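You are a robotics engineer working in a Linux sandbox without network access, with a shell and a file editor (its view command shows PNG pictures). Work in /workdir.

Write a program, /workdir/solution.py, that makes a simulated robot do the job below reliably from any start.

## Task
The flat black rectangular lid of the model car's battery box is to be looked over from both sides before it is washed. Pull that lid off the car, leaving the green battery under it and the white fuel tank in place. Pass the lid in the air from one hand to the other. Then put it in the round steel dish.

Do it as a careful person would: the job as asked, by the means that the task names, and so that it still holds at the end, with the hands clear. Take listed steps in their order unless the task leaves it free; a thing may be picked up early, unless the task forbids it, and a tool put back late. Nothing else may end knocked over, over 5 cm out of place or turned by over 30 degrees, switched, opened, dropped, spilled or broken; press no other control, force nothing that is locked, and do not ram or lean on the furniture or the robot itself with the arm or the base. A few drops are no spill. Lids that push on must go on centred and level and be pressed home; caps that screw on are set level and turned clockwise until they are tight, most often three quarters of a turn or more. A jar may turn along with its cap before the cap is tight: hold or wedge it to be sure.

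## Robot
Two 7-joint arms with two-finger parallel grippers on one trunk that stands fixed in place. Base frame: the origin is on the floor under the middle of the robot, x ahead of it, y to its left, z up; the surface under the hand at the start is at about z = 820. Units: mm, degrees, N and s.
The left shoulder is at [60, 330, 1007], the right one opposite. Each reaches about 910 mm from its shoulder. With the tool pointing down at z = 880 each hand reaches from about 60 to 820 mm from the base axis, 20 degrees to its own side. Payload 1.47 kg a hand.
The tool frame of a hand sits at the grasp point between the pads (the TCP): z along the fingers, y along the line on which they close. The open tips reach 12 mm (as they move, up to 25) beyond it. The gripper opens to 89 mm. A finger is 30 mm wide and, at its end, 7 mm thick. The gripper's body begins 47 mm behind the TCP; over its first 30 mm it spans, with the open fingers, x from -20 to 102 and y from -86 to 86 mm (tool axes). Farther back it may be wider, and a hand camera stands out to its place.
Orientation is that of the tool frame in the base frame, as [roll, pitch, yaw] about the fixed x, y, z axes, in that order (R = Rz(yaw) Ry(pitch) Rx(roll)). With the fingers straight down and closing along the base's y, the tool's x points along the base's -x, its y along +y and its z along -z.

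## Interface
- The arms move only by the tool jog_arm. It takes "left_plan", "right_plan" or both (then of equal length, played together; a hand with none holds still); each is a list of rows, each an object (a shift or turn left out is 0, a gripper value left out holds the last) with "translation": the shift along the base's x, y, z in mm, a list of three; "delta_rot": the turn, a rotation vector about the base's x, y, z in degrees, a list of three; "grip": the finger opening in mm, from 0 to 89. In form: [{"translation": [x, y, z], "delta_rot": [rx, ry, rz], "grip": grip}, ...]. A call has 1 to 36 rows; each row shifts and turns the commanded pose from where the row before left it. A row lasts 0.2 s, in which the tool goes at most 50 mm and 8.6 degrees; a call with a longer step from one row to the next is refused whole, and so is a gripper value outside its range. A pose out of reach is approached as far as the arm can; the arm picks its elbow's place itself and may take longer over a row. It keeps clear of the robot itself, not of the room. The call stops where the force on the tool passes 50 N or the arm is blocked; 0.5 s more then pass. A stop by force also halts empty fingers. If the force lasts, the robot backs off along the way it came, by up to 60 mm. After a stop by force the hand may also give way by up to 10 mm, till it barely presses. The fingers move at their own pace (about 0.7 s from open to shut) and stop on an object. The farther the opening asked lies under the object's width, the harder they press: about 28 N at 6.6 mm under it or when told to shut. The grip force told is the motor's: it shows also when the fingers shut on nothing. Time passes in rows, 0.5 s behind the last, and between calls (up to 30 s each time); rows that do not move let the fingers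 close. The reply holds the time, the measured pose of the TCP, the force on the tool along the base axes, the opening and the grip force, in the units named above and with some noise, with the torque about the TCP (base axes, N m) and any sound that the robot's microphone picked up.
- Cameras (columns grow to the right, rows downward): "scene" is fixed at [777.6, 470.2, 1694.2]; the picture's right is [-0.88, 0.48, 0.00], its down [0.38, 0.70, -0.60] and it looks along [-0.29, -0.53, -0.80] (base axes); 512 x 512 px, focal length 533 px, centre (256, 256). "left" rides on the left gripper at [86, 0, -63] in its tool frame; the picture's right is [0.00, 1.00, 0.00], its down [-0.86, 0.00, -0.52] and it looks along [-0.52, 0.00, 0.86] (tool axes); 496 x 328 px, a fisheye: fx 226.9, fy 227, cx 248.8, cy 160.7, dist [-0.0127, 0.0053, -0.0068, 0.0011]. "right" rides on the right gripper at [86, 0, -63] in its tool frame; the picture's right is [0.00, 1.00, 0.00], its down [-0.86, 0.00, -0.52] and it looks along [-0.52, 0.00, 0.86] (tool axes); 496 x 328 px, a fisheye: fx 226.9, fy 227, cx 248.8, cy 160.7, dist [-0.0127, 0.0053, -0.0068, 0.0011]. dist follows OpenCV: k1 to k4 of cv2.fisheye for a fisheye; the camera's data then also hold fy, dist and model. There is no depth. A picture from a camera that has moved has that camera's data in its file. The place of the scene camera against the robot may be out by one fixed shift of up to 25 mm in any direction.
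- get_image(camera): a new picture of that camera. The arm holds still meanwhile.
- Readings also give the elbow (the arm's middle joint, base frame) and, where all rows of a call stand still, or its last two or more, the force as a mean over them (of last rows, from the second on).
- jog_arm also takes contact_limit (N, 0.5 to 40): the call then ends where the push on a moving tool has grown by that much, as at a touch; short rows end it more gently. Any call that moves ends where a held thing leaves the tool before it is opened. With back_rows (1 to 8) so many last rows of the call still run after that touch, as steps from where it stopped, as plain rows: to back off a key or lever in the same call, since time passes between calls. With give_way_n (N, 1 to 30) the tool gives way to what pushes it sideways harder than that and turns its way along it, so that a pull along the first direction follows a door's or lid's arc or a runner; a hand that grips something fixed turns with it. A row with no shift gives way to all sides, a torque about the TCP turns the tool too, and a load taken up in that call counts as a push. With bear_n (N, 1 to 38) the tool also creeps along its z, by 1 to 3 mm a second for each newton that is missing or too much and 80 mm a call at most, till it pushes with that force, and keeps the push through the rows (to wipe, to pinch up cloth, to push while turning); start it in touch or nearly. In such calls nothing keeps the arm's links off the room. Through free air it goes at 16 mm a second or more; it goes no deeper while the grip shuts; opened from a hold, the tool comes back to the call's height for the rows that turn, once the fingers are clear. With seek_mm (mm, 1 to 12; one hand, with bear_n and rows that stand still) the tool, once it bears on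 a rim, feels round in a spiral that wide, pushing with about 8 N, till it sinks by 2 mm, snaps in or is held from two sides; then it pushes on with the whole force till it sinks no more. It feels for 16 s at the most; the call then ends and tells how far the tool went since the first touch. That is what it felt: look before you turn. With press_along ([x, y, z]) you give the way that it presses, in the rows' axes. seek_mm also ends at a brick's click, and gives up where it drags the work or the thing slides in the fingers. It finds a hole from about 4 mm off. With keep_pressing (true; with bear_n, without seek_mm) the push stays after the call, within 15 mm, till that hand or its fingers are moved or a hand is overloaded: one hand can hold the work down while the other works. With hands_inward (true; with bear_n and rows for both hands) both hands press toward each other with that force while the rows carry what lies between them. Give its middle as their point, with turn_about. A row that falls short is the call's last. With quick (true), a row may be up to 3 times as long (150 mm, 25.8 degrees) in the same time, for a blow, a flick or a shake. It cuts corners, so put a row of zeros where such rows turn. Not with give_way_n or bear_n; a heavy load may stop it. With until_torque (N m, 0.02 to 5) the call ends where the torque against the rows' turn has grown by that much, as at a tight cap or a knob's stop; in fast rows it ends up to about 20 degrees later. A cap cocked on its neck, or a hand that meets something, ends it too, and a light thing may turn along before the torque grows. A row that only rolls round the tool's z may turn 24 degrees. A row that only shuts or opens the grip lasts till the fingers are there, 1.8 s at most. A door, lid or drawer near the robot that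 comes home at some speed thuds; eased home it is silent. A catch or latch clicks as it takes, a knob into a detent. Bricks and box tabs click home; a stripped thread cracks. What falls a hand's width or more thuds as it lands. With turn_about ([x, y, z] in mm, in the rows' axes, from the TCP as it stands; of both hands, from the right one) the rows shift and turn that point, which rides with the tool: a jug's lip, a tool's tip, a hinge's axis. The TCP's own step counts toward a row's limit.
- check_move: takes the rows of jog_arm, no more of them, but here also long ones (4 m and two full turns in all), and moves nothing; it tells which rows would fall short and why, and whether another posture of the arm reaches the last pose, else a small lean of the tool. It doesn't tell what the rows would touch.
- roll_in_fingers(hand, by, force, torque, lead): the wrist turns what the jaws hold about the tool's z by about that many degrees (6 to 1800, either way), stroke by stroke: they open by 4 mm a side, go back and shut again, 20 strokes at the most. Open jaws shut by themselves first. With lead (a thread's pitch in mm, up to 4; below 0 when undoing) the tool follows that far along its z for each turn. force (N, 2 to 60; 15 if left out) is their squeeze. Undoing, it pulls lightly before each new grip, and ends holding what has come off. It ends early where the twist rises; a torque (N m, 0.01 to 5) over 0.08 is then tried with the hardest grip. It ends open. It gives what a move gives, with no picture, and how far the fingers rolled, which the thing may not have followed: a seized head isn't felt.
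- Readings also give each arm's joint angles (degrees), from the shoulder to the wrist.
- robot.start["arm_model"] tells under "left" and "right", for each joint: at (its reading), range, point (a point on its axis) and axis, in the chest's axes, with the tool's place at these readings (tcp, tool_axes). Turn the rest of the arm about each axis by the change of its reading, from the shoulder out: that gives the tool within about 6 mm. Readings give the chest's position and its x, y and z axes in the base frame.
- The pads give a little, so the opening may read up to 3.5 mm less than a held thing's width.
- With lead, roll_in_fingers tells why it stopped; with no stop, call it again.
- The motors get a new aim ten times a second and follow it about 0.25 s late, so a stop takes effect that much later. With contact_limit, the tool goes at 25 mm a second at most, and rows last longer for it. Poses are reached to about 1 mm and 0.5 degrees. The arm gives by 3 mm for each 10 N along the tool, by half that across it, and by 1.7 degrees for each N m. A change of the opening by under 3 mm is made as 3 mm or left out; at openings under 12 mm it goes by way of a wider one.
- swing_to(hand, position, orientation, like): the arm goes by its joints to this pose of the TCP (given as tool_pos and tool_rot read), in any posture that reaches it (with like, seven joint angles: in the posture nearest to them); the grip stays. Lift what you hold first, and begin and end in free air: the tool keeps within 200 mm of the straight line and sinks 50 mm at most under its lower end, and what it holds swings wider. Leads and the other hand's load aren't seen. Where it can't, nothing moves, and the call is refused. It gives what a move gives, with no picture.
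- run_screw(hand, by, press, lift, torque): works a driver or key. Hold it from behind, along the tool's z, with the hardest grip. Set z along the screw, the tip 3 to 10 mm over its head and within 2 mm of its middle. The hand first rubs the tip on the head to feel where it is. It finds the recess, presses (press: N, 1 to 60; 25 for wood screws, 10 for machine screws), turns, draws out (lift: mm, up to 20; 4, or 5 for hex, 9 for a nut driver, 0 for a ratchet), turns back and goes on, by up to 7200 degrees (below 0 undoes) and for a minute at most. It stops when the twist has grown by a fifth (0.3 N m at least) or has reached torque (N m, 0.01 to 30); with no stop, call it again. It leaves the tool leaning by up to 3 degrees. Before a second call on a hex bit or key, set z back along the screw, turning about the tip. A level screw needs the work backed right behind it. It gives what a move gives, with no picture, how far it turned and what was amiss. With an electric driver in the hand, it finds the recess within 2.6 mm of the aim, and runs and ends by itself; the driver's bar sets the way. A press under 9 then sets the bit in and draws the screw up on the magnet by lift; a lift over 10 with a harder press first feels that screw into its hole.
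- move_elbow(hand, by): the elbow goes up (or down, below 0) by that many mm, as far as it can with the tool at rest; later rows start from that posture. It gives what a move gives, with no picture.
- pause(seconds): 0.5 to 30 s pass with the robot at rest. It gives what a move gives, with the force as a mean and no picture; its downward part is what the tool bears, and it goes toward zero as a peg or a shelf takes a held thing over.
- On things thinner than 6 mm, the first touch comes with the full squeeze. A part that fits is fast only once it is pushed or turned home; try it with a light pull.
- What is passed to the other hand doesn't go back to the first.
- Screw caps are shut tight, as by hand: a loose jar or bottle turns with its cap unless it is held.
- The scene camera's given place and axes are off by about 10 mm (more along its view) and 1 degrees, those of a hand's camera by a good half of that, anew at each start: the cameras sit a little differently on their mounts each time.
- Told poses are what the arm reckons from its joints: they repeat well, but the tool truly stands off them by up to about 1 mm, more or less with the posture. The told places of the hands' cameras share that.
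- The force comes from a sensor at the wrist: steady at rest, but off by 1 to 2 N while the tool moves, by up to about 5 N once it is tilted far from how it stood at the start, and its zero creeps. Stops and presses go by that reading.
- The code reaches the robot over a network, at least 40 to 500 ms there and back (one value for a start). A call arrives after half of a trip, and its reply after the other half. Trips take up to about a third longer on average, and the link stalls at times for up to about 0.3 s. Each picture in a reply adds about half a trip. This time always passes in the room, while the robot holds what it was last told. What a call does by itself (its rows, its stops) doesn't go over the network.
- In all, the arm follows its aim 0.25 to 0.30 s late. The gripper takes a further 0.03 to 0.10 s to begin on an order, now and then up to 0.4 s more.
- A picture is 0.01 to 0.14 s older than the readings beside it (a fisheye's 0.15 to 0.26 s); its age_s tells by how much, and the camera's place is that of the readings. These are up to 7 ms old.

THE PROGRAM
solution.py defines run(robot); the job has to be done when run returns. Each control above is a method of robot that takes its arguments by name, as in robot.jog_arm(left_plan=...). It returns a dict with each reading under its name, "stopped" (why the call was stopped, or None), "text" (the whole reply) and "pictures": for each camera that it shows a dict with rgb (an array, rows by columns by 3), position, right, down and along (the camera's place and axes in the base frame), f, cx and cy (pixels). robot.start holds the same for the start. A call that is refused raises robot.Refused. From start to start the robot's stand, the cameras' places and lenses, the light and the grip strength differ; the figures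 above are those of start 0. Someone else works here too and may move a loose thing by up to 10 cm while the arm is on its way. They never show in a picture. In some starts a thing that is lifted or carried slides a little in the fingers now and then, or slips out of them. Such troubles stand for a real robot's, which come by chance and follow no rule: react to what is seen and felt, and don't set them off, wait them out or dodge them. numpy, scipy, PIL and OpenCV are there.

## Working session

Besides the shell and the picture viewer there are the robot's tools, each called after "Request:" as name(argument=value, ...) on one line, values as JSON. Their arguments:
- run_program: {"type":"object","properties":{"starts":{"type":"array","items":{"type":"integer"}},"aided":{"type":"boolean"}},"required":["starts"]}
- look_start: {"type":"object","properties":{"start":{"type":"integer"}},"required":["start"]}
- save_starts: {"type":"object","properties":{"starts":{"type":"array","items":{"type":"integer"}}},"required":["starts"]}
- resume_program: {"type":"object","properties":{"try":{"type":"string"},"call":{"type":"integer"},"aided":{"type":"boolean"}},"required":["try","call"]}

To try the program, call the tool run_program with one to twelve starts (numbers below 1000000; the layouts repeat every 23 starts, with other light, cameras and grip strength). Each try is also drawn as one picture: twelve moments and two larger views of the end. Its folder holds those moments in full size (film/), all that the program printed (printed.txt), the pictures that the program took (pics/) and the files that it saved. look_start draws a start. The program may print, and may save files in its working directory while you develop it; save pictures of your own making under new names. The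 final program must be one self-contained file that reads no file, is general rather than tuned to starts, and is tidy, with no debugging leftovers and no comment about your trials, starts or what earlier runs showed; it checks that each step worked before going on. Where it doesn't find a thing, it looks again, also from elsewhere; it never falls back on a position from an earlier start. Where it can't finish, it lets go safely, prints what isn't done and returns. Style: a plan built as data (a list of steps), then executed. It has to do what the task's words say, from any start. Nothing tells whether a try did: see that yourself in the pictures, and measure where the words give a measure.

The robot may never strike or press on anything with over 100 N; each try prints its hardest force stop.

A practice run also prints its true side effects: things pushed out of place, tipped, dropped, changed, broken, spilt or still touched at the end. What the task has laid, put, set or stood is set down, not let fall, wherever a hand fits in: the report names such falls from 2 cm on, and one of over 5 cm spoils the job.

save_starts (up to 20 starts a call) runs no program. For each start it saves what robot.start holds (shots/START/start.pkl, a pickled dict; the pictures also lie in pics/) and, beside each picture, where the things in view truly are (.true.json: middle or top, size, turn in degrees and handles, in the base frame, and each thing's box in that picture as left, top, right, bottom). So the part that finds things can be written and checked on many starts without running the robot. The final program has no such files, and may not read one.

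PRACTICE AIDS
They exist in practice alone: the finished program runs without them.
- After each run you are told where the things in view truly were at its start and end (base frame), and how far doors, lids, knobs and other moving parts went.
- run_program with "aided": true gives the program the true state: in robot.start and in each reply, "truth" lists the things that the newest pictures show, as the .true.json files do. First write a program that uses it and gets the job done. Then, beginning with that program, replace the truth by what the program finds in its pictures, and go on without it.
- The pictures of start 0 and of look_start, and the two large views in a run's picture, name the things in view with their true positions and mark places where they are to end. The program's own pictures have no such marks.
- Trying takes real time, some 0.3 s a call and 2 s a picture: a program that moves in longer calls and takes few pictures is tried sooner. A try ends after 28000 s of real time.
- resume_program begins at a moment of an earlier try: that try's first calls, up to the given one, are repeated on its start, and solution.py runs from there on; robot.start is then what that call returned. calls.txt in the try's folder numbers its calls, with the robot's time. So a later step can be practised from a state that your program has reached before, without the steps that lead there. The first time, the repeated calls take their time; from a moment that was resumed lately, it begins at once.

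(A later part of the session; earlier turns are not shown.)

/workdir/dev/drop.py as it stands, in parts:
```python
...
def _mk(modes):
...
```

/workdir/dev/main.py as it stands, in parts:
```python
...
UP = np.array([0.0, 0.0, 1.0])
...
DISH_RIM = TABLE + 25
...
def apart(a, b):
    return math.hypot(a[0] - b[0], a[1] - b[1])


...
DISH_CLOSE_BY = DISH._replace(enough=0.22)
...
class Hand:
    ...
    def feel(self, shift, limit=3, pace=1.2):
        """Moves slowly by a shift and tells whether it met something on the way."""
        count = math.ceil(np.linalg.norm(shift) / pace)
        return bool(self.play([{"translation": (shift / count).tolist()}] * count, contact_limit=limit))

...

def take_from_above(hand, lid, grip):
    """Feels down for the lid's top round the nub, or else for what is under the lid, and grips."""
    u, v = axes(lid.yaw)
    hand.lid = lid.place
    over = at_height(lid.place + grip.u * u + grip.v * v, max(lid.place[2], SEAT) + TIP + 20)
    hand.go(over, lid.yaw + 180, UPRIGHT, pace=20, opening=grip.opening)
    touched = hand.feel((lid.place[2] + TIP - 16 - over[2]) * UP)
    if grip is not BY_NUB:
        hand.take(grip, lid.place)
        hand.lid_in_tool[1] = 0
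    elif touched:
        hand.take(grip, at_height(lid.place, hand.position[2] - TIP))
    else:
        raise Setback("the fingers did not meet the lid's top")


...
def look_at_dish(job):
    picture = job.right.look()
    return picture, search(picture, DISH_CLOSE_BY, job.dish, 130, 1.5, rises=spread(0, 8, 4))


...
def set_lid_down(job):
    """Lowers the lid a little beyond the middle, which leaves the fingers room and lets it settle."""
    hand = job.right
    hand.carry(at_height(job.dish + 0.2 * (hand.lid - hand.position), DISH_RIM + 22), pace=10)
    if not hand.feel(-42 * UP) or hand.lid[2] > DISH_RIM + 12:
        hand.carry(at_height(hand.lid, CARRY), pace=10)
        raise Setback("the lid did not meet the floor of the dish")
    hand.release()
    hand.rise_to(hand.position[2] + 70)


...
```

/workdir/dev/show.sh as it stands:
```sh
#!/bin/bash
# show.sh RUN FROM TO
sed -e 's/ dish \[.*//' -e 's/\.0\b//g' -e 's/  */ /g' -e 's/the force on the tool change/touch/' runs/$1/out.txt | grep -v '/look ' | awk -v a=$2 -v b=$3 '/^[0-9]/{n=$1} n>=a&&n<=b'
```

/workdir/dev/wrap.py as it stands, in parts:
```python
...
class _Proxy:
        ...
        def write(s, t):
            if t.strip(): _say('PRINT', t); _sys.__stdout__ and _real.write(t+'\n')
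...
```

Request:
run_program(starts=[56,57,58,59,60,61,62,63,64,65], aided=true)

```text
start 56: the program ran to its end; ended at 149 s after 93 calls; force stops 0; side effects: none; picture: runs/021_start56/film.png
truly, at the start (base frame, mm): model car middle [741.0, 128.0, 880.0], turned -57.0 degrees; battery box lid middle [717.0, 111.0, 860.0], turned -57.0 degrees; steel parts dish middle [500.0, 0.0, 832.0], turned -90.0 degrees; front foam wheel middle [616.0, 173.0, 850.0], turned -57.0 degrees
truly, at the end (base frame, mm): model car middle [742.0, 127.0, 880.0], turned -57.0 degrees; battery box lid middle [506.0, -1.0, 831.0], turned -90.0 degrees; steel parts dish middle [501.0, -1.0, 832.0], turned -89.0 degrees; front foam wheel middle [617.0, 172.0, 850.0], turned -57.0 degrees; front left steering knuckle middle [625.0, 177.0, 850.0], turned to -0.1 degrees (shut -18.0, open 18.0); front left suspension arm middle [653.0, 188.0, 841.0], turned to -0.0 degrees (shut 0.0, open 4.0); front left tie rod middle [670.0, 168.0, 849.0], turned to 0.1 degrees (shut -20.0, open 20.0); exhaust coupler middle [655.0, 115.0, 833.0], turned -90.0 degrees; front belt pulley middle [672.0, 136.0, 842.0], turned to 3.2 degrees (shut 0.0, open 360.0); exhaust coupler middle [667.0, 100.0, 833.0], turned -90.0 degrees
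truly, parts that move: bench scale tare button slides from 0 (shut) to 2 (open) mm: -0 at the start, -0 to -0 on the way, -0 at the end; rear left suspension arm turns from 0 (shut) to 4 (open) degrees: -0 at the start, -0 to -0 on the way, -0 at the end; rear belt pulley turns from 0 (shut) to 360 (open) degrees: 1.9 at the start, 1.9 to 4.3 on the way, 4.3 at the end; front left suspension arm turns from 0 (shut) to 4 (open) degrees: -0 at the start, -0 to -0 on the way, -0 at the end; front left tie rod turns from -20 (shut) to 20 (open) degrees: 0 at the start, 0 to 0.1 on the way, 0.1 at the end; front right suspension arm turns from 0 (shut) to 4 (open) degrees: -0 at the start, -0 to -0 on the way, -0 at the end; front belt pulley turns from 0 (shut) to 360 (open) degrees: 1.4 at the start, 1.4 to 4 on the way, 3.2 at the end; front right steering knuckle turns from -18 (shut) to 18 (open) degrees: -0 at the start, -0 to -0 on the way, -0 at the end
Trying to bring the lid over the dish: the lid left the right hand
Done: the lid lies in the dish.

start 57: the program ran to its end; ended at 146 s after 93 calls; force stops 0; side effects: none; picture: runs/021_start57/film.png
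truly, at the start (base frame, mm): model car middle [741.0, 78.0, 880.0], turned -57.0 degrees; battery box lid middle [717.0, 61.0, 860.0], turned -57.0 degrees; steel parts dish middle [500.0, -50.0, 832.0], turned -90.0 degrees; clutch shoe middle [667.0, -54.0, 822.0], turned -51.0 degrees; front foam wheel middle [616.0, 123.0, 850.0], turned -57.0 degrees; clutch shoe middle [669.0, -27.0, 822.0], turned -54.0 degrees; clutch nut middle [669.0, 5.0, 830.0], turned -80.0 degrees; exhaust coupler middle [655.0, 65.0, 833.0], turned -90.0 degrees; exhaust coupler middle [667.0, 50.0, 833.0], turned -90.0 degrees; exhaust coupler middle [681.0, 33.0, 833.0], turned -90.0 degrees; front belt pulley middle [671.0, 87.0, 842.0], turned to 1.4 degrees (shut 0.0, open 360.0); flywheel middle [695.0, -3.0, 826.0], turned -54.0 degrees
truly, at the end (base frame, mm): model car middle [742.0, 78.0, 880.0], turned -57.0 degrees; battery box lid middle [500.0, -49.0, 831.0], turned -89.0 degrees; steel parts dish middle [500.0, -50.0, 832.0], turned -90.0 degrees; front foam wheel middle [616.0, 123.0, 850.0], turned -57.0 degrees; front left steering knuckle middle [624.0, 128.0, 850.0], turned to -0.1 degrees (shut -18.0, open 18.0); front left suspension arm middle [652.0, 139.0, 841.0], turned to -0.0 degrees (shut 0.0, open 4.0); front left tie rod middle [670.0, 118.0, 849.0], turned to 0.1 degrees (shut -20.0, open 20.0); nitro engine middle [702.0, -237.0, 865.0], turned -110.0 degrees
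truly, parts that move: front belt pulley turns from 0 (shut) to 360 (open) degrees: 1.4 at the start, 1.4 to 2.2 on the way, 1.8 at the end; bench scale tare button slides from 0 (shut) to 2 (open) mm: -0 at the start, -0 to -0 on the way, -0 at the end; rear left suspension arm turns from 0 (shut) to 4 (open) degrees: -0 at the start, -0 to -0 on the way, -0 at the end; rear belt pulley turns from 0 (shut) to 360 (open) degrees: 1.9 at the start, 1.9 to 1.9 on the way, 1.9 at the end; front left suspension arm turns from 0 (shut) to 4 (open) degrees: -0 at the start, -0 to -0 on the way, -0 at the end; front left tie rod turns from -20 (shut) to 20 (open) degrees: 0 at the start, 0 to 0.1 on the way, 0.1 at the end; front right suspension arm turns from 0 (shut) to 4 (open) degrees: -0 at the start, -0 to -0 on the way, -0 at the end; front right steering knuckle turns from -18 (shut) to 18 (open) degrees: -0 at the start, -0 to -0 on the way, -0 at the end
Trying to bring the lid over the dish: the lid left the right hand
Done: the lid lies in the dish.

start 58: the program ran to its end; ended at 149 s after 96 calls; force stops 0; side effects: none; picture: runs/021_start58/film.png
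truly, at the start (base frame, mm): model car middle [741.0, 128.0, 880.0], turned -57.0 degrees; battery box lid middle [717.0, 111.0, 860.0], turned -57.0 degrees; steel parts dish middle [500.0, 0.0, 832.0], turned -90.0 degrees; clutch shoe middle [667.0, -4.0, 822.0], turned -51.0 degrees; nitro engine middle [702.0, -187.0, 865.0], turned -110.0 degrees; pinion gear middle [654.0, 39.0, 824.0], turned -90.0 degrees; front foam wheel middle [616.0, 173.0, 850.0], turned -57.0 degrees
truly, at the end (base frame, mm): model car middle [742.0, 128.0, 880.0], turned -57.0 degrees; battery box lid middle [425.0, 53.0, 831.0], turned -88.0 degrees; steel parts dish middle [426.0, 57.0, 832.0], turned -92.0 degrees; front foam wheel middle [616.0, 173.0, 850.0], turned -57.0 degrees; front left steering knuckle middle [624.0, 178.0, 850.0], turned to -0.1 degrees (shut -18.0, open 18.0); front left suspension arm middle [652.0, 189.0, 841.0], turned to -0.0 degrees (shut 0.0, open 4.0); front left tie rod middle [670.0, 168.0, 849.0], turned to 0.1 degrees (shut -20.0, open 20.0); exhaust coupler middle [655.0, 115.0, 833.0], turned -90.0 degrees; front belt pulley middle [671.0, 137.0, 842.0], turned to 1.8 degrees (shut 0.0, open 360.0); exhaust coupler middle [667.0, 100.0, 833.0], turned -90.0 degrees
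truly, parts that move: bench scale tare button slides from 0 (shut) to 2 (open) mm: -0 at the start, -0 to -0 on the way, -0 at the end; rear left suspension arm turns from 0 (shut) to 4 (open) degrees: -0 at the start, -0 to -0 on the way, -0 at the end; rear belt pulley turns from 0 (shut) to 360 (open) degrees: 1.9 at the start, 1.9 to 2.4 on the way, 2.4 at the end; front left suspension arm turns from 0 (shut) to 4 (open) degrees: -0 at the start, -0 to -0 on the way, -0 at the end; front left tie rod turns from -20 (shut) to 20 (open) degrees: 0 at the start, 0 to 0.1 on the way, 0.1 at the end; front right suspension arm turns from 0 (shut) to 4 (open) degrees: -0 at the start, -0 to -0 on the way, -0 at the end; front belt pulley turns from 0 (shut) to 360 (open) degrees: 1.4 at the start, 1.3 to 1.9 on the way, 1.8 at the end; front right steering knuckle turns from -18 (shut) to 18 (open) degrees: -0 at the start, -0 to -0 on the way, -0 at the end
Trying to bring the lid over the dish: the lid left the right hand
Done: the lid lies in the dish.

start 59: the program ran to its end; ended at 164 s after 103 calls; force stops 0; side effects: none; picture: runs/021_start59/film.png
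truly, at the start (base frame, mm): model car middle [741.0, 78.0, 880.0], turned -57.0 degrees; battery box lid middle [717.0, 60.0, 860.0], turned -57.0 degrees; steel parts dish middle [500.0, -50.0, 832.0], turned -90.0 degrees; front foam wheel middle [616.0, 123.0, 850.0], turned -57.0 degrees; front left steering knuckle middle [624.0, 128.0, 850.0], turned to -0.0 degrees (shut -18.0, open 18.0)
truly, at the end (base frame, mm): model car middle [742.0, 77.0, 880.0], turned -57.0 degrees; battery box lid middle [499.0, -52.0, 831.0], turned -90.0 degrees; steel parts dish middle [500.0, -50.0, 832.0], turned -90.0 degrees; front foam wheel middle [616.0, 122.0, 850.0], turned -57.0 degrees; front left steering knuckle middle [624.0, 128.0, 850.0], turned to -0.1 degrees (shut -18.0, open 18.0); front left suspension arm middle [652.0, 138.0, 841.0], turned to -0.0 degrees (shut 0.0, open 4.0); front left tie rod middle [670.0, 118.0, 849.0], turned to 0.1 degrees (shut -20.0, open 20.0); nitro engine middle [702.0, -237.0, 865.0], turned -110.0 degrees
truly, parts that move: front left steering knuckle turns from -18 (shut) to 18 (open) degrees: -0 at the start, -0.1 to -0 on the way, -0.1 at the end; bench scale tare button slides from 0 (shut) to 2 (open) mm: -0 at the start, -0 to -0 on the way, -0 at the end; rear left suspension arm turns from 0 (shut) to 4 (open) degrees: -0 at the start, -0 to -0 on the way, -0 at the end; rear belt pulley turns from 0 (shut) to 360 (open) degrees: 1.9 at the start, 1.9 to 1.9 on the way, 1.9 at the end; front left suspension arm turns from 0 (shut) to 4 (open) degrees: -0 at the start, -0 to -0 on the way, -0 at the end; front left tie rod turns from -20 (shut) to 20 (open) degrees: 0 at the start, 0 to 0.1 on the way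, 0.1 at the end; front right suspension arm turns from 0 (shut) to 4 (open) degrees: -0 at the start, -0 to -0 on the way, -0 at the end; front right tie rod turns from -20 (shut) to 20 (open) degrees: 0 at the start, 0 to 0 on the way, 0 at the end
Trying to pass the lid to the right hand: the right fingers shut to 0.0 mm, which is not the lid
Trying to pass the lid to the right hand: the lid left the left hand
Done: the lid lies in the dish.

start 60: the program ran to its end; ended at 160 s after 94 calls; force stops 0; side effects: none; picture: runs/021_start60/film.png
truly, at the start (base frame, mm): model car middle [741.0, 128.0, 880.0], turned -57.0 degrees; battery box lid middle [717.0, 111.0, 860.0], turned -57.0 degrees; steel parts dish middle [500.0, 0.0, 832.0], turned -90.0 degrees
truly, at the end (base frame, mm): model car middle [742.0, 128.0, 880.0], turned -57.0 degrees; battery box lid middle [497.0, -11.0, 831.0], turned -96.0 degrees; steel parts dish middle [498.0, 0.0, 832.0], turned -89.0 degrees; front foam wheel middle [616.0, 173.0, 850.0], turned -57.0 degrees; front left steering knuckle middle [624.0, 178.0, 850.0], turned to -0.0 degrees (shut -18.0, open 18.0); front left suspension arm middle [652.0, 189.0, 841.0], turned to -0.0 degrees (shut 0.0, open 4.0); front left tie rod middle [670.0, 168.0, 849.0], turned to 0.0 degrees (shut -20.0, open 20.0); exhaust coupler middle [655.0, 115.0, 833.0], turned -90.0 degrees; front belt pulley middle [671.0, 137.0, 842.0], turned to 2.0 degrees (shut 0.0, open 360.0); exhaust coupler middle [667.0, 100.0, 833.0], turned -90.0 degrees
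truly, parts that move: bench scale tare button slides from 0 (shut) to 2 (open) mm: -0 at the start, -0 to -0 on the way, -0 at the end; rear left suspension arm turns from 0 (shut) to 4 (open) degrees: -0 at the start, -0 to -0 on the way, -0 at the end; rear belt pulley turns from 0 (shut) to 360 (open) degrees: 1.9 at the start, 1.9 to 1.9 on the way, 1.9 at the end; tyre sander switch slides from 0 (shut) to 12 (open) mm: 0 at the start, 0 to 0 on the way, 0 at the end; front left steering knuckle turns from -18 (shut) to 18 (open) degrees: -0 at the start, -0 to -0 on the way, -0 at the end; front left suspension arm turns from 0 (shut) to 4 (open) degrees: -0 at the start, -0 to -0 on the way, -0 at the end; front left tie rod turns from -20 (shut) to 20 (open) degrees: 0 at the start, 0 to 0 on the way, 0 at the end; front right suspension arm turns from 0 (shut) to 4 (open) degrees: -0 at the start, -0 to -0 on the way, -0 at the end
Trying to bring the lid over the dish: the lid left the right hand
Done: the lid lies in the dish.

start 61: the program ran to its end; ended at 144 s after 91 calls; force stops 0; side effects: none; picture: runs/021_start61/film.png
truly, at the start (base frame, mm): model car middle [741.0, 78.0, 880.0], turned -57.0 degrees; battery box lid middle [717.0, 61.0, 860.0], turned -57.0 degrees; steel parts dish middle [500.0, -50.0, 832.0], turned -90.0 degrees; front foam wheel middle [616.0, 123.0, 850.0], turned -57.0 degrees; front left suspension arm middle [652.0, 139.0, 841.0], turned to -0.0 degrees (shut 0.0, open 4.0); front left tie rod middle [670.0, 118.0, 849.0], turned to 0.0 degrees (shut -20.0, open 20.0)
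truly, at the end (base frame, mm): model car middle [742.0, 77.0, 880.0], turned -57.0 degrees; battery box lid middle [495.0, -49.0, 831.0], turned -89.0 degrees; steel parts dish middle [500.0, -50.0, 832.0], turned -90.0 degrees; front foam wheel middle [617.0, 122.0, 850.0], turned -57.0 degrees; front left suspension arm middle [653.0, 139.0, 841.0], turned to -0.0 degrees (shut 0.0, open 4.0); front left tie rod middle [670.0, 118.0, 849.0], turned to 0.1 degrees (shut -20.0, open 20.0); nitro engine middle [702.0, -237.0, 865.0], turned -110.0 degrees; front belt pulley middle [672.0, 87.0, 842.0], turned to 2.4 degrees (shut 0.0, open 360.0)
truly, parts that move: front left suspension arm turns from 0 (shut) to 4 (open) degrees: -0 at the start, -0 to -0 on the way, -0 at the end; front left tie rod turns from -20 (shut) to 20 (open) degrees: 0 at the start, 0 to 0.1 on the way, 0.1 at the end; bench scale tare button slides from 0 (shut) to 2 (open) mm: -0 at the start, -0 to -0 on the way, -0 at the end; rear left suspension arm turns from 0 (shut) to 4 (open) degrees: -0 at the start, -0 to -0 on the way, -0 at the end; rear belt pulley turns from 0 (shut) to 360 (open) degrees: 1.9 at the start, 1.9 to 2.4 on the way, 2.4 at the end; front right suspension arm turns from 0 (shut) to 4 (open) degrees: -0 at the start, -0 to -0 on the way, -0 at the end; front right steering knuckle turns from -18 (shut) to 18 (open) degrees: -0 at the start, -0 to -0 on the way, -0 at the end; front right tie rod turns from -20 (shut) to 20 (open) degrees: 0 at the start, 0 to 0.1 on the way, 0.1 at the end
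Trying to pull the lid off the car: the lid left the left hand
Done: the lid lies in the dish.

start 62: the program ran to its end; ended at 144 s after 93 calls; force stops 0; side effects: none; picture: runs/021_start62/film.png
truly, at the start (base frame, mm): model car middle [741.0, 128.0, 880.0], turned -57.0 degrees; battery box lid middle [717.0, 111.0, 860.0], turned -57.0 degrees; steel parts dish middle [500.0, 0.0, 832.0], turned -90.0 degrees; front foam wheel middle [616.0, 173.0, 850.0], turned -57.0 degrees; front left steering knuckle middle [624.0, 178.0, 850.0], turned to -0.0 degrees (shut -18.0, open 18.0); clutch shoe middle [667.0, -4.0, 822.0], turned -51.0 degrees; pinion gear middle [654.0, 39.0, 824.0], turned -90.0 degrees; front left suspension arm middle [652.0, 189.0, 841.0], turned to -0.0 degrees (shut 0.0, open 4.0); clutch shoe middle [669.0, 23.0, 822.0], turned -54.0 degrees
truly, at the end (base frame, mm): model car middle [742.0, 128.0, 880.0], turned -57.0 degrees; battery box lid middle [498.0, 0.0, 831.0], turned -89.0 degrees; steel parts dish middle [500.0, 0.0, 832.0], turned -90.0 degrees; front foam wheel middle [616.0, 173.0, 850.0], turned -57.0 degrees; front left steering knuckle middle [624.0, 178.0, 850.0], turned to -0.1 degrees (shut -18.0, open 18.0); front left suspension arm middle [652.0, 189.0, 841.0], turned to -0.0 degrees (shut 0.0, open 4.0); front left tie rod middle [670.0, 168.0, 849.0], turned to 0.1 degrees (shut -20.0, open 20.0); exhaust coupler middle [655.0, 115.0, 833.0], turned -90.0 degrees; front belt pulley middle [671.0, 137.0, 842.0], turned to 1.9 degrees (shut 0.0, open 360.0); exhaust coupler middle [667.0, 100.0, 833.0], turned -90.0 degrees
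truly, parts that move: front left steering knuckle turns from -18 (shut) to 18 (open) degrees: -0 at the start, -0.1 to -0 on the way, -0.1 at the end; front left suspension arm turns from 0 (shut) to 4 (open) degrees: -0 at the start, -0 to -0 on the way, -0 at the end; bench scale tare button slides from 0 (shut) to 2 (open) mm: -0 at the start, -0 to -0 on the way, -0 at the end; rear left suspension arm turns from 0 (shut) to 4 (open) degrees: -0 at the start, -0 to -0 on the way, -0 at the end; rear belt pulley turns from 0 (shut) to 360 (open) degrees: 1.9 at the start, 1.9 to 4 on the way, 4 at the end; front left tie rod turns from -20 (shut) to 20 (open) degrees: 0 at the start, 0 to 0.1 on the way, 0.1 at the end; front right suspension arm turns from 0 (shut) to 4 (open) degrees: -0 at the start, -0 to -0 on the way, -0 at the end; front belt pulley turns from 0 (shut) to 360 (open) degrees: 1.4 at the start, 1.4 to 3 on the way, 1.9 at the end
Trying to pull the lid off the car: the lid left the left hand
Done: the lid lies in the dish.

start 63: the program ran to its end; ended at 206 s after 124 calls; force stops 0; side effects: none; picture: runs/021_start63/film.png
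truly, at the start (base frame, mm): model car middle [741.0, 78.0, 880.0], turned -57.0 degrees; battery box lid middle [717.0, 60.0, 860.0], turned -57.0 degrees; steel parts dish middle [500.0, -50.0, 832.0], turned -90.0 degrees; front foam wheel middle [616.0, 123.0, 850.0], turned -57.0 degrees; front left steering knuckle middle [624.0, 128.0, 850.0], turned to -0.0 degrees (shut -18.0, open 18.0); front left suspension arm middle [652.0, 139.0, 841.0], turned to -0.0 degrees (shut 0.0, open 4.0)
truly, at the end (base frame, mm): model car middle [742.0, 77.0, 880.0], turned -57.0 degrees; battery box lid middle [505.0, -52.0, 831.0], turned -90.0 degrees; steel parts dish middle [500.0, -50.0, 832.0], turned -90.0 degrees; front foam wheel middle [617.0, 122.0, 850.0], turned -57.0 degrees; front left steering knuckle middle [625.0, 127.0, 850.0], turned to -0.1 degrees (shut -18.0, open 18.0); front left suspension arm middle [652.0, 138.0, 841.0], turned to -0.0 degrees (shut 0.0, open 4.0); front left tie rod middle [670.0, 118.0, 849.0], turned to 0.1 degrees (shut -20.0, open 20.0); nitro engine middle [702.0, -237.0, 865.0], turned -110.0 degrees
truly, parts that move: front left steering knuckle turns from -18 (shut) to 18 (open) degrees: -0 at the start, -0.1 to -0 on the way, -0.1 at the end; front left suspension arm turns from 0 (shut) to 4 (open) degrees: -0 at the start, -0 to -0 on the way, -0 at the end; rear left suspension arm turns from 0 (shut) to 4 (open) degrees: -0 at the start, -0 to -0 on the way, -0 at the end; rear belt pulley turns from 0 (shut) to 360 (open) degrees: 1.9 at the start, 1.9 to 1.9 on the way, 1.9 at the end; front belt pulley turns from 0 (shut) to 360 (open) degrees: 1.4 at the start, 1.4 to 4.1 on the way, 2.9 at the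 end; front left tie rod turns from -20 (shut) to 20 (open) degrees: 0 at the start, 0 to 0.1 on the way, 0.1 at the end; front right suspension arm turns from 0 (shut) to 4 (open) degrees: -0 at the start, -0 to -0 on the way, -0 at the end; front right steering knuckle turns from -18 (shut) to 18 (open) degrees: -0 at the start, -0 to -0 on the way, -0 at the end
Trying to pass the lid to the right hand: the lid left the left hand
Trying to pass the lid to the right hand: the left fingers shut to 0.0 mm, which is not the lid
Done: the lid lies in the dish.

start 64: the program ran to its end; ended at 156 s after 92 calls; force stops 0; side effects: none; picture: runs/021_start64/film.png
truly, at the start (base frame, mm): model car middle [741.0, 128.0, 880.0], turned -57.0 degrees; battery box lid middle [717.0, 110.0, 860.0], turned -57.0 degrees; steel parts dish middle [500.0, 0.0, 832.0], turned -90.0 degrees; front foam wheel middle [616.0, 173.0, 850.0], turned -57.0 degrees; front left steering knuckle middle [624.0, 178.0, 850.0], turned to -0.0 degrees (shut -18.0, open 18.0)
truly, at the end (base frame, mm): model car middle [742.0, 127.0, 880.0], turned -57.0 degrees; battery box lid middle [502.0, -4.0, 831.0], turned -89.0 degrees; steel parts dish middle [500.0, 0.0, 832.0], turned -90.0 degrees; front foam wheel middle [617.0, 173.0, 850.0], turned -57.0 degrees; front left steering knuckle middle [625.0, 178.0, 850.0], turned to -0.1 degrees (shut -18.0, open 18.0); front left suspension arm middle [652.0, 189.0, 841.0], turned to -0.0 degrees (shut 0.0, open 4.0); front left tie rod middle [670.0, 168.0, 849.0], turned to 0.1 degrees (shut -20.0, open 20.0); exhaust coupler middle [655.0, 115.0, 833.0], turned -90.0 degrees; front belt pulley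 middle [671.0, 137.0, 842.0], turned to 1.7 degrees (shut 0.0, open 360.0); exhaust coupler middle [667.0, 100.0, 833.0], turned -90.0 degrees
truly, parts that move: front left steering knuckle turns from -18 (shut) to 18 (open) degrees: -0 at the start, -0.1 to -0 on the way, -0.1 at the end; bench scale tare button slides from 0 (shut) to 2 (open) mm: -0 at the start, -0 to -0 on the way, -0 at the end; rear left suspension arm turns from 0 (shut) to 4 (open) degrees: -0 at the start, -0 to -0 on the way, -0 at the end; rear belt pulley turns from 0 (shut) to 360 (open) degrees: 1.9 at the start, 1.9 to 2.8 on the way, 2.8 at the end; front left suspension arm turns from 0 (shut) to 4 (open) degrees: -0 at the start, -0 to -0 on the way, -0 at the end; front left tie rod turns from -20 (shut) to 20 (open) degrees: 0 at the start, 0 to 0.1 on the way, 0.1 at the end; front right suspension arm turns from 0 (shut) to 4 (open) degrees: -0 at the start, -0 to -0 on the way, -0 at the end; front belt pulley turns from 0 (shut) to 360 (open) degrees: 1.4 at the start, 0.6 to 3.4 on the way, 1.7 at the end
Trying to pull the lid off the car: the lid left the left hand
Done: the lid lies in the dish.

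start 65: the program ran to its end; ended at 164 s after 97 calls; force stops 0; side effects: none; picture: runs/021_start65/film.png
truly, at the start (base frame, mm): model car middle [741.0, 78.0, 880.0], turned -57.0 degrees; battery box lid middle [717.0, 60.0, 860.0], turned -57.0 degrees; steel parts dish middle [500.0, -50.0, 832.0], turned -90.0 degrees; front foam wheel middle [616.0, 123.0, 850.0], turned -57.0 degrees; front left suspension arm middle [652.0, 139.0, 841.0], turned to -0.0 degrees (shut 0.0, open 4.0); front left tie rod middle [670.0, 118.0, 849.0], turned to 0.0 degrees (shut -20.0, open 20.0); exhaust coupler middle [655.0, 65.0, 833.0], turned -90.0 degrees; front belt pulley middle [671.0, 87.0, 842.0], turned to 1.4 degrees (shut 0.0, open 360.0); exhaust coupler middle [667.0, 50.0, 833.0], turned -90.0 degrees; clutch shoe middle [667.0, -54.0, 822.0], turned -51.0 degrees; pinion gear middle [654.0, -11.0, 824.0], turned -90.0 degrees; exhaust coupler middle [681.0, 33.0, 833.0], turned -90.0 degrees
truly, at the end (base frame, mm): model car middle [742.0, 77.0, 880.0], turned -57.0 degrees; battery box lid middle [504.0, -49.0, 831.0], turned -104.0 degrees; steel parts dish middle [501.0, -50.0, 832.0], turned -91.0 degrees; front foam wheel middle [617.0, 122.0, 850.0], turned -57.0 degrees; front left steering knuckle middle [625.0, 127.0, 850.0], turned to -0.1 degrees (shut -18.0, open 18.0); front left suspension arm middle [653.0, 138.0, 841.0], turned to -0.0 degrees (shut 0.0, open 4.0); front left tie rod middle [670.0, 118.0, 849.0], turned to 0.1 degrees (shut -20.0, open 20.0); nitro engine middle [702.0, -237.0, 865.0], turned -110.0 degrees
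truly, parts that move: front left suspension arm turns from 0 (shut) to 4 (open) degrees: -0 at the start, -0 to -0 on the way, -0 at the end; front left tie rod turns from -20 (shut) to 20 (open) degrees: 0 at the start, 0 to 0.1 on the way, 0.1 at the end; front belt pulley turns from 0 (shut) to 360 (open) degrees: 1.4 at the start, 1.4 to 3.4 on the way, 2.7 at the end; rear left suspension arm turns from 0 (shut) to 4 (open) degrees: -0 at the start, -0 to -0 on the way, -0 at the end; rear belt pulley turns from 0 (shut) to 360 (open) degrees: 1.9 at the start, 1.9 to 1.9 on the way, 1.9 at the end; front right suspension arm turns from 0 (shut) to 4 (open) degrees: -0 at the start, -0 to -0 on the way, -0 at the end; front right steering knuckle turns from -18 (shut) to 18 (open) degrees: -0 at the start, -0 to -0 on the way, -0 at the end; front right tie rod turns from -20 (shut) to 20 (open) degrees: 0 at the start, 0 to 0 on the way, 0 at the end
Trying to set the lid down in the dish: the lid left the right hand
Done: the lid lies in the dish.
```

```bash
cd /workdir; cp dev/main.py dev/main_v3.py; f() { dev/show.sh $1 $2 $3 | grep -v -E "look_round|see nub|see finger|see seated|see car" | sed -e 's/F \[[^]]*\]//' -e 's/take_from_above/tfa/' -e 's/carry.go.play.check_hold/../' | cut -c1-130; }; f 021_start63 47 104; echo; f 021_start58 54 100 | grep -v tfa/feel
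```

```text
47 t68.5 pass_lid/go r [ 584.8 -109.7 1018. ]  gap 50 lid [584, 12, 827] -87 0
48 t69.8 pass_lid/check_hold/release l [584.7 39.1 921.7]  gap 38.8 lid [584, 12, 827] -87 0
49 t70.6 pass_lid/go r [ 583.8 -108.3 1018.9]  gap 50 lid [584, 12, 827] -87 0
PRINT Trying to pass the lid to the right hand: the lid left the left hand
50 t72.9 park_right/park/go r [ 330. -261. 1080.]  gap 50 lid [584, 12, 827] -87 0
51 t74.2 find_loose_lid/rise_to/go l [584.4 39.2 965. ]  gap 38.8 lid [584, 12, 827] -87 0
 fit pic 13 0.83 [584.1 13.9 828. ] 93 roll 7
 fit pic 16 0.81 [585.1 10.9 830. ] 94 roll 5
 CHOICE sides 0.90 [584.6 12.4 829. ] 93 roll 6
70 t102.2 find_loose_lid/go l [583.9 11.8 965.3]  gap 38.8 lid [584, 12, 827] -87 0
71 t103.7 pick_lid_up/tfa/go l [583.7 29.7 907.1]  gap 38.8 lid [584, 12, 827] -87 0
72 t111.6 pick_lid_up/tfa/feel l [583.8 29.9 864.1]  gap 38.8 lid [590, -38, 827] -87 0
73 t116.3 pick_lid_up/tfa/feel l [584. 29.6 843.5]  gap 38.8 STOP touch lid [590, -38, 827] -87 0
74 t117.6 pick_lid_up/tfa/take l [583.9 29.6 843.5]  gap 0 lid [590, -38, 827] -87 0
75 t118.9 pick_lid_up/tfa/take l [584. 29.7 843.5]  gap 38.8 lid [590, -38, 827] -87 0
PRINT Trying to pass the lid to the right hand: the left fingers shut to 0 mm, which is not the lid
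76 t119.8 park_right/park/go r [ 329.4 -260.2 1079.9]  gap 50 lid [590, -38, 827] -87 0
77 t121.8 find_loose_lid/rise_to/go l [584.1 30.3 965.3]  gap 38.8 lid [590, -38, 827] -87 0
 fit pic 19 0.79 [588.6 -34.5 831.5] 94 roll 1
 fit pic 22 0.78 [590.6 -39.4 830.5] 94 roll 5
 CHOICE sides 0.88 [589.6 -36.9 831. ] 94 roll 3
96 t153.5 find_loose_lid/go l [588.3 -36.7 965.3]  gap 39.2 lid [590, -38, 827] -87 0
97 t154.9 pick_lid_up/tfa/go l [588.5 -19.2 906.4]  gap 39.2 lid [590, -38, 827] -87 0
98 t162.8 pick_lid_up/tfa/feel l [588.8 -19.6 862.7]  gap 39.2 lid [590, -38, 827] -87 0
99 t167.4 pick_lid_up/tfa/feel l [588.4 -19.6 843.2]  gap 39.2 STOP touch lid [590, -38, 827] -87 0
100 t168.5 pick_lid_up/tfa/take l [588.8 -19.3 844. ]  gap 28.4 lid [590, -39, 827] -86 0
101 t171.3 pick_lid_up/feel l [588.5 -19.5 893.9]  gap 28.4 lid [590, -39, 877] -86 0
102 t172.4 offer_lid/carry/go l [583.4 34.6 893.1]  gap 28.4 lid [584, 15, 876] -86 0
103 t173.8 offer_lid/carry/go l [585.4 37.8 917. ]  gap 28.4 lid [585, 13, 907] -90 20
104 t176.9 pass_lid/go r [ 585. -107.8 1019.7]  gap 50 lid [585, 13, 907] -90 20

54 t80 withdraw_left/park/go l [ 330.9 260.8 1079.7]  gap 39.2 lid [576, 40, 827] -90 0
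55 t81.2 bring_over_dish/../release r [586.5 33.5 927.4]  gap 38.8 lid [576, 40, 827] -90 0
PRINT Trying to bring the lid over the dish: the lid left the right hand
56 t82.2 find_loose_lid/rise_to/go r [586.1 33.1 965. ]  gap 38.8 lid [576, 40, 827] -90 0
 fit pic 13 0.78 [573.6 40.2 834.1] 92 roll 14
 fit pic 16 0.81 [575.3 42.1 829.5] 92 roll 17
 CHOICE sides 0.87 [574.4 41.1 831.8] 92 roll 16
75 t109.9 find_loose_lid/go r [574.6 40.8 964.8]  gap 38.8 lid [576, 40, 827] -90 0
76 t111.3 pick_lid_up/tfa/go r [573.7 59.2 906.1]  gap 38.8 lid [576, 40, 827] -90 0
79 t124.8 pick_lid_up/tfa/take r [573.8 60.1 845.1]  gap 28.4 lid [575, 40, 827] -88 0
80 t127.7 pick_lid_up/feel r [573.9 59.2 895.3]  gap 28.4 lid [575, 39, 877] -88 0
81 t129.9 bring_over_dish/carry/go r [495. 11.7 895.2]  gap 28.4 lid [496, -9, 877] -88 0
 see dish pic 17 0.75 [426. 58.5 849. ] 0
84 t132.4 bring_over_dish/carry/go r [425.1 77.5 895.5]  gap 28.4 lid [426, 57, 877] -88 0
 see dish pic 18 0.42 [424.5 58.5 845. ] 0
87 t134.5 set_lid_down/carry/go r [424.3 73.7 879.8]  gap 28.4 lid [425, 53, 861] -88 0
88 t140.9 set_lid_down/feel r [424.4 73.9 849.1]  gap 28.4 STOP touch lid [425, 53, 831] -88 0
89 t141.9 set_lid_down/release r [424.4 73.9 849.1]  gap 39.2 lid [425, 53, 831] -88 0
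90 t143.4 set_lid_down/rise_to/go r [423.9 73.1 918.5]  gap 39.2 lid [425, 53, 831] -88 0
 see dish pic 19 0.52 [424.5 61.5 849. ] 0
 fit pic 19 0.85 [422.9 65.4 851. ] 93 roll 2
93 t146.6 park_right/park/rise_to/go r [423.9 73.3 985. ]  gap 39.2 lid [425, 53, 831] -88 0
94 t149.1 park_right/park/go r [ 330.1 -259.6 1079.5]  gap 39.2 lid [425, 53, 831] -88 0
PRINT Done: the lid lies in the dish.
```

```bash
cd /workdir && python3 - <<'E'
s=open('dev/main.py').read()
def rep(a,b):
    global s
    assert s.count(a)==1,(s.count(a),a)
    s=s.replace(a,b)
rep('''    if not hand.feel(-42 * UP) or hand.lid[2] > DISH_RIM + 12:
''','''    touched = hand.feel(-42 * UP)
    _, dish = look_at_dish(job)
    dish_gone = dish.score >= DISH_CLOSE_BY.enough and apart(dish.place, hand.lid) > 24
    if dish_gone or not touched or hand.lid[2] > DISH_RIM + 12:
''')
open('dev/main.py','w').write(s)
E
cat dev/main.py dev/wrap.py dev/drop.py > solution.py; cat >> solution.py <<'E'
HOOK = _mk([('offer_lid/carry/go', 1, (0.12, 0.42))])
E
python3 -c "import ast;ast.parse(open('/workdir/solution.py').read())"
```

```text
(no output)
```

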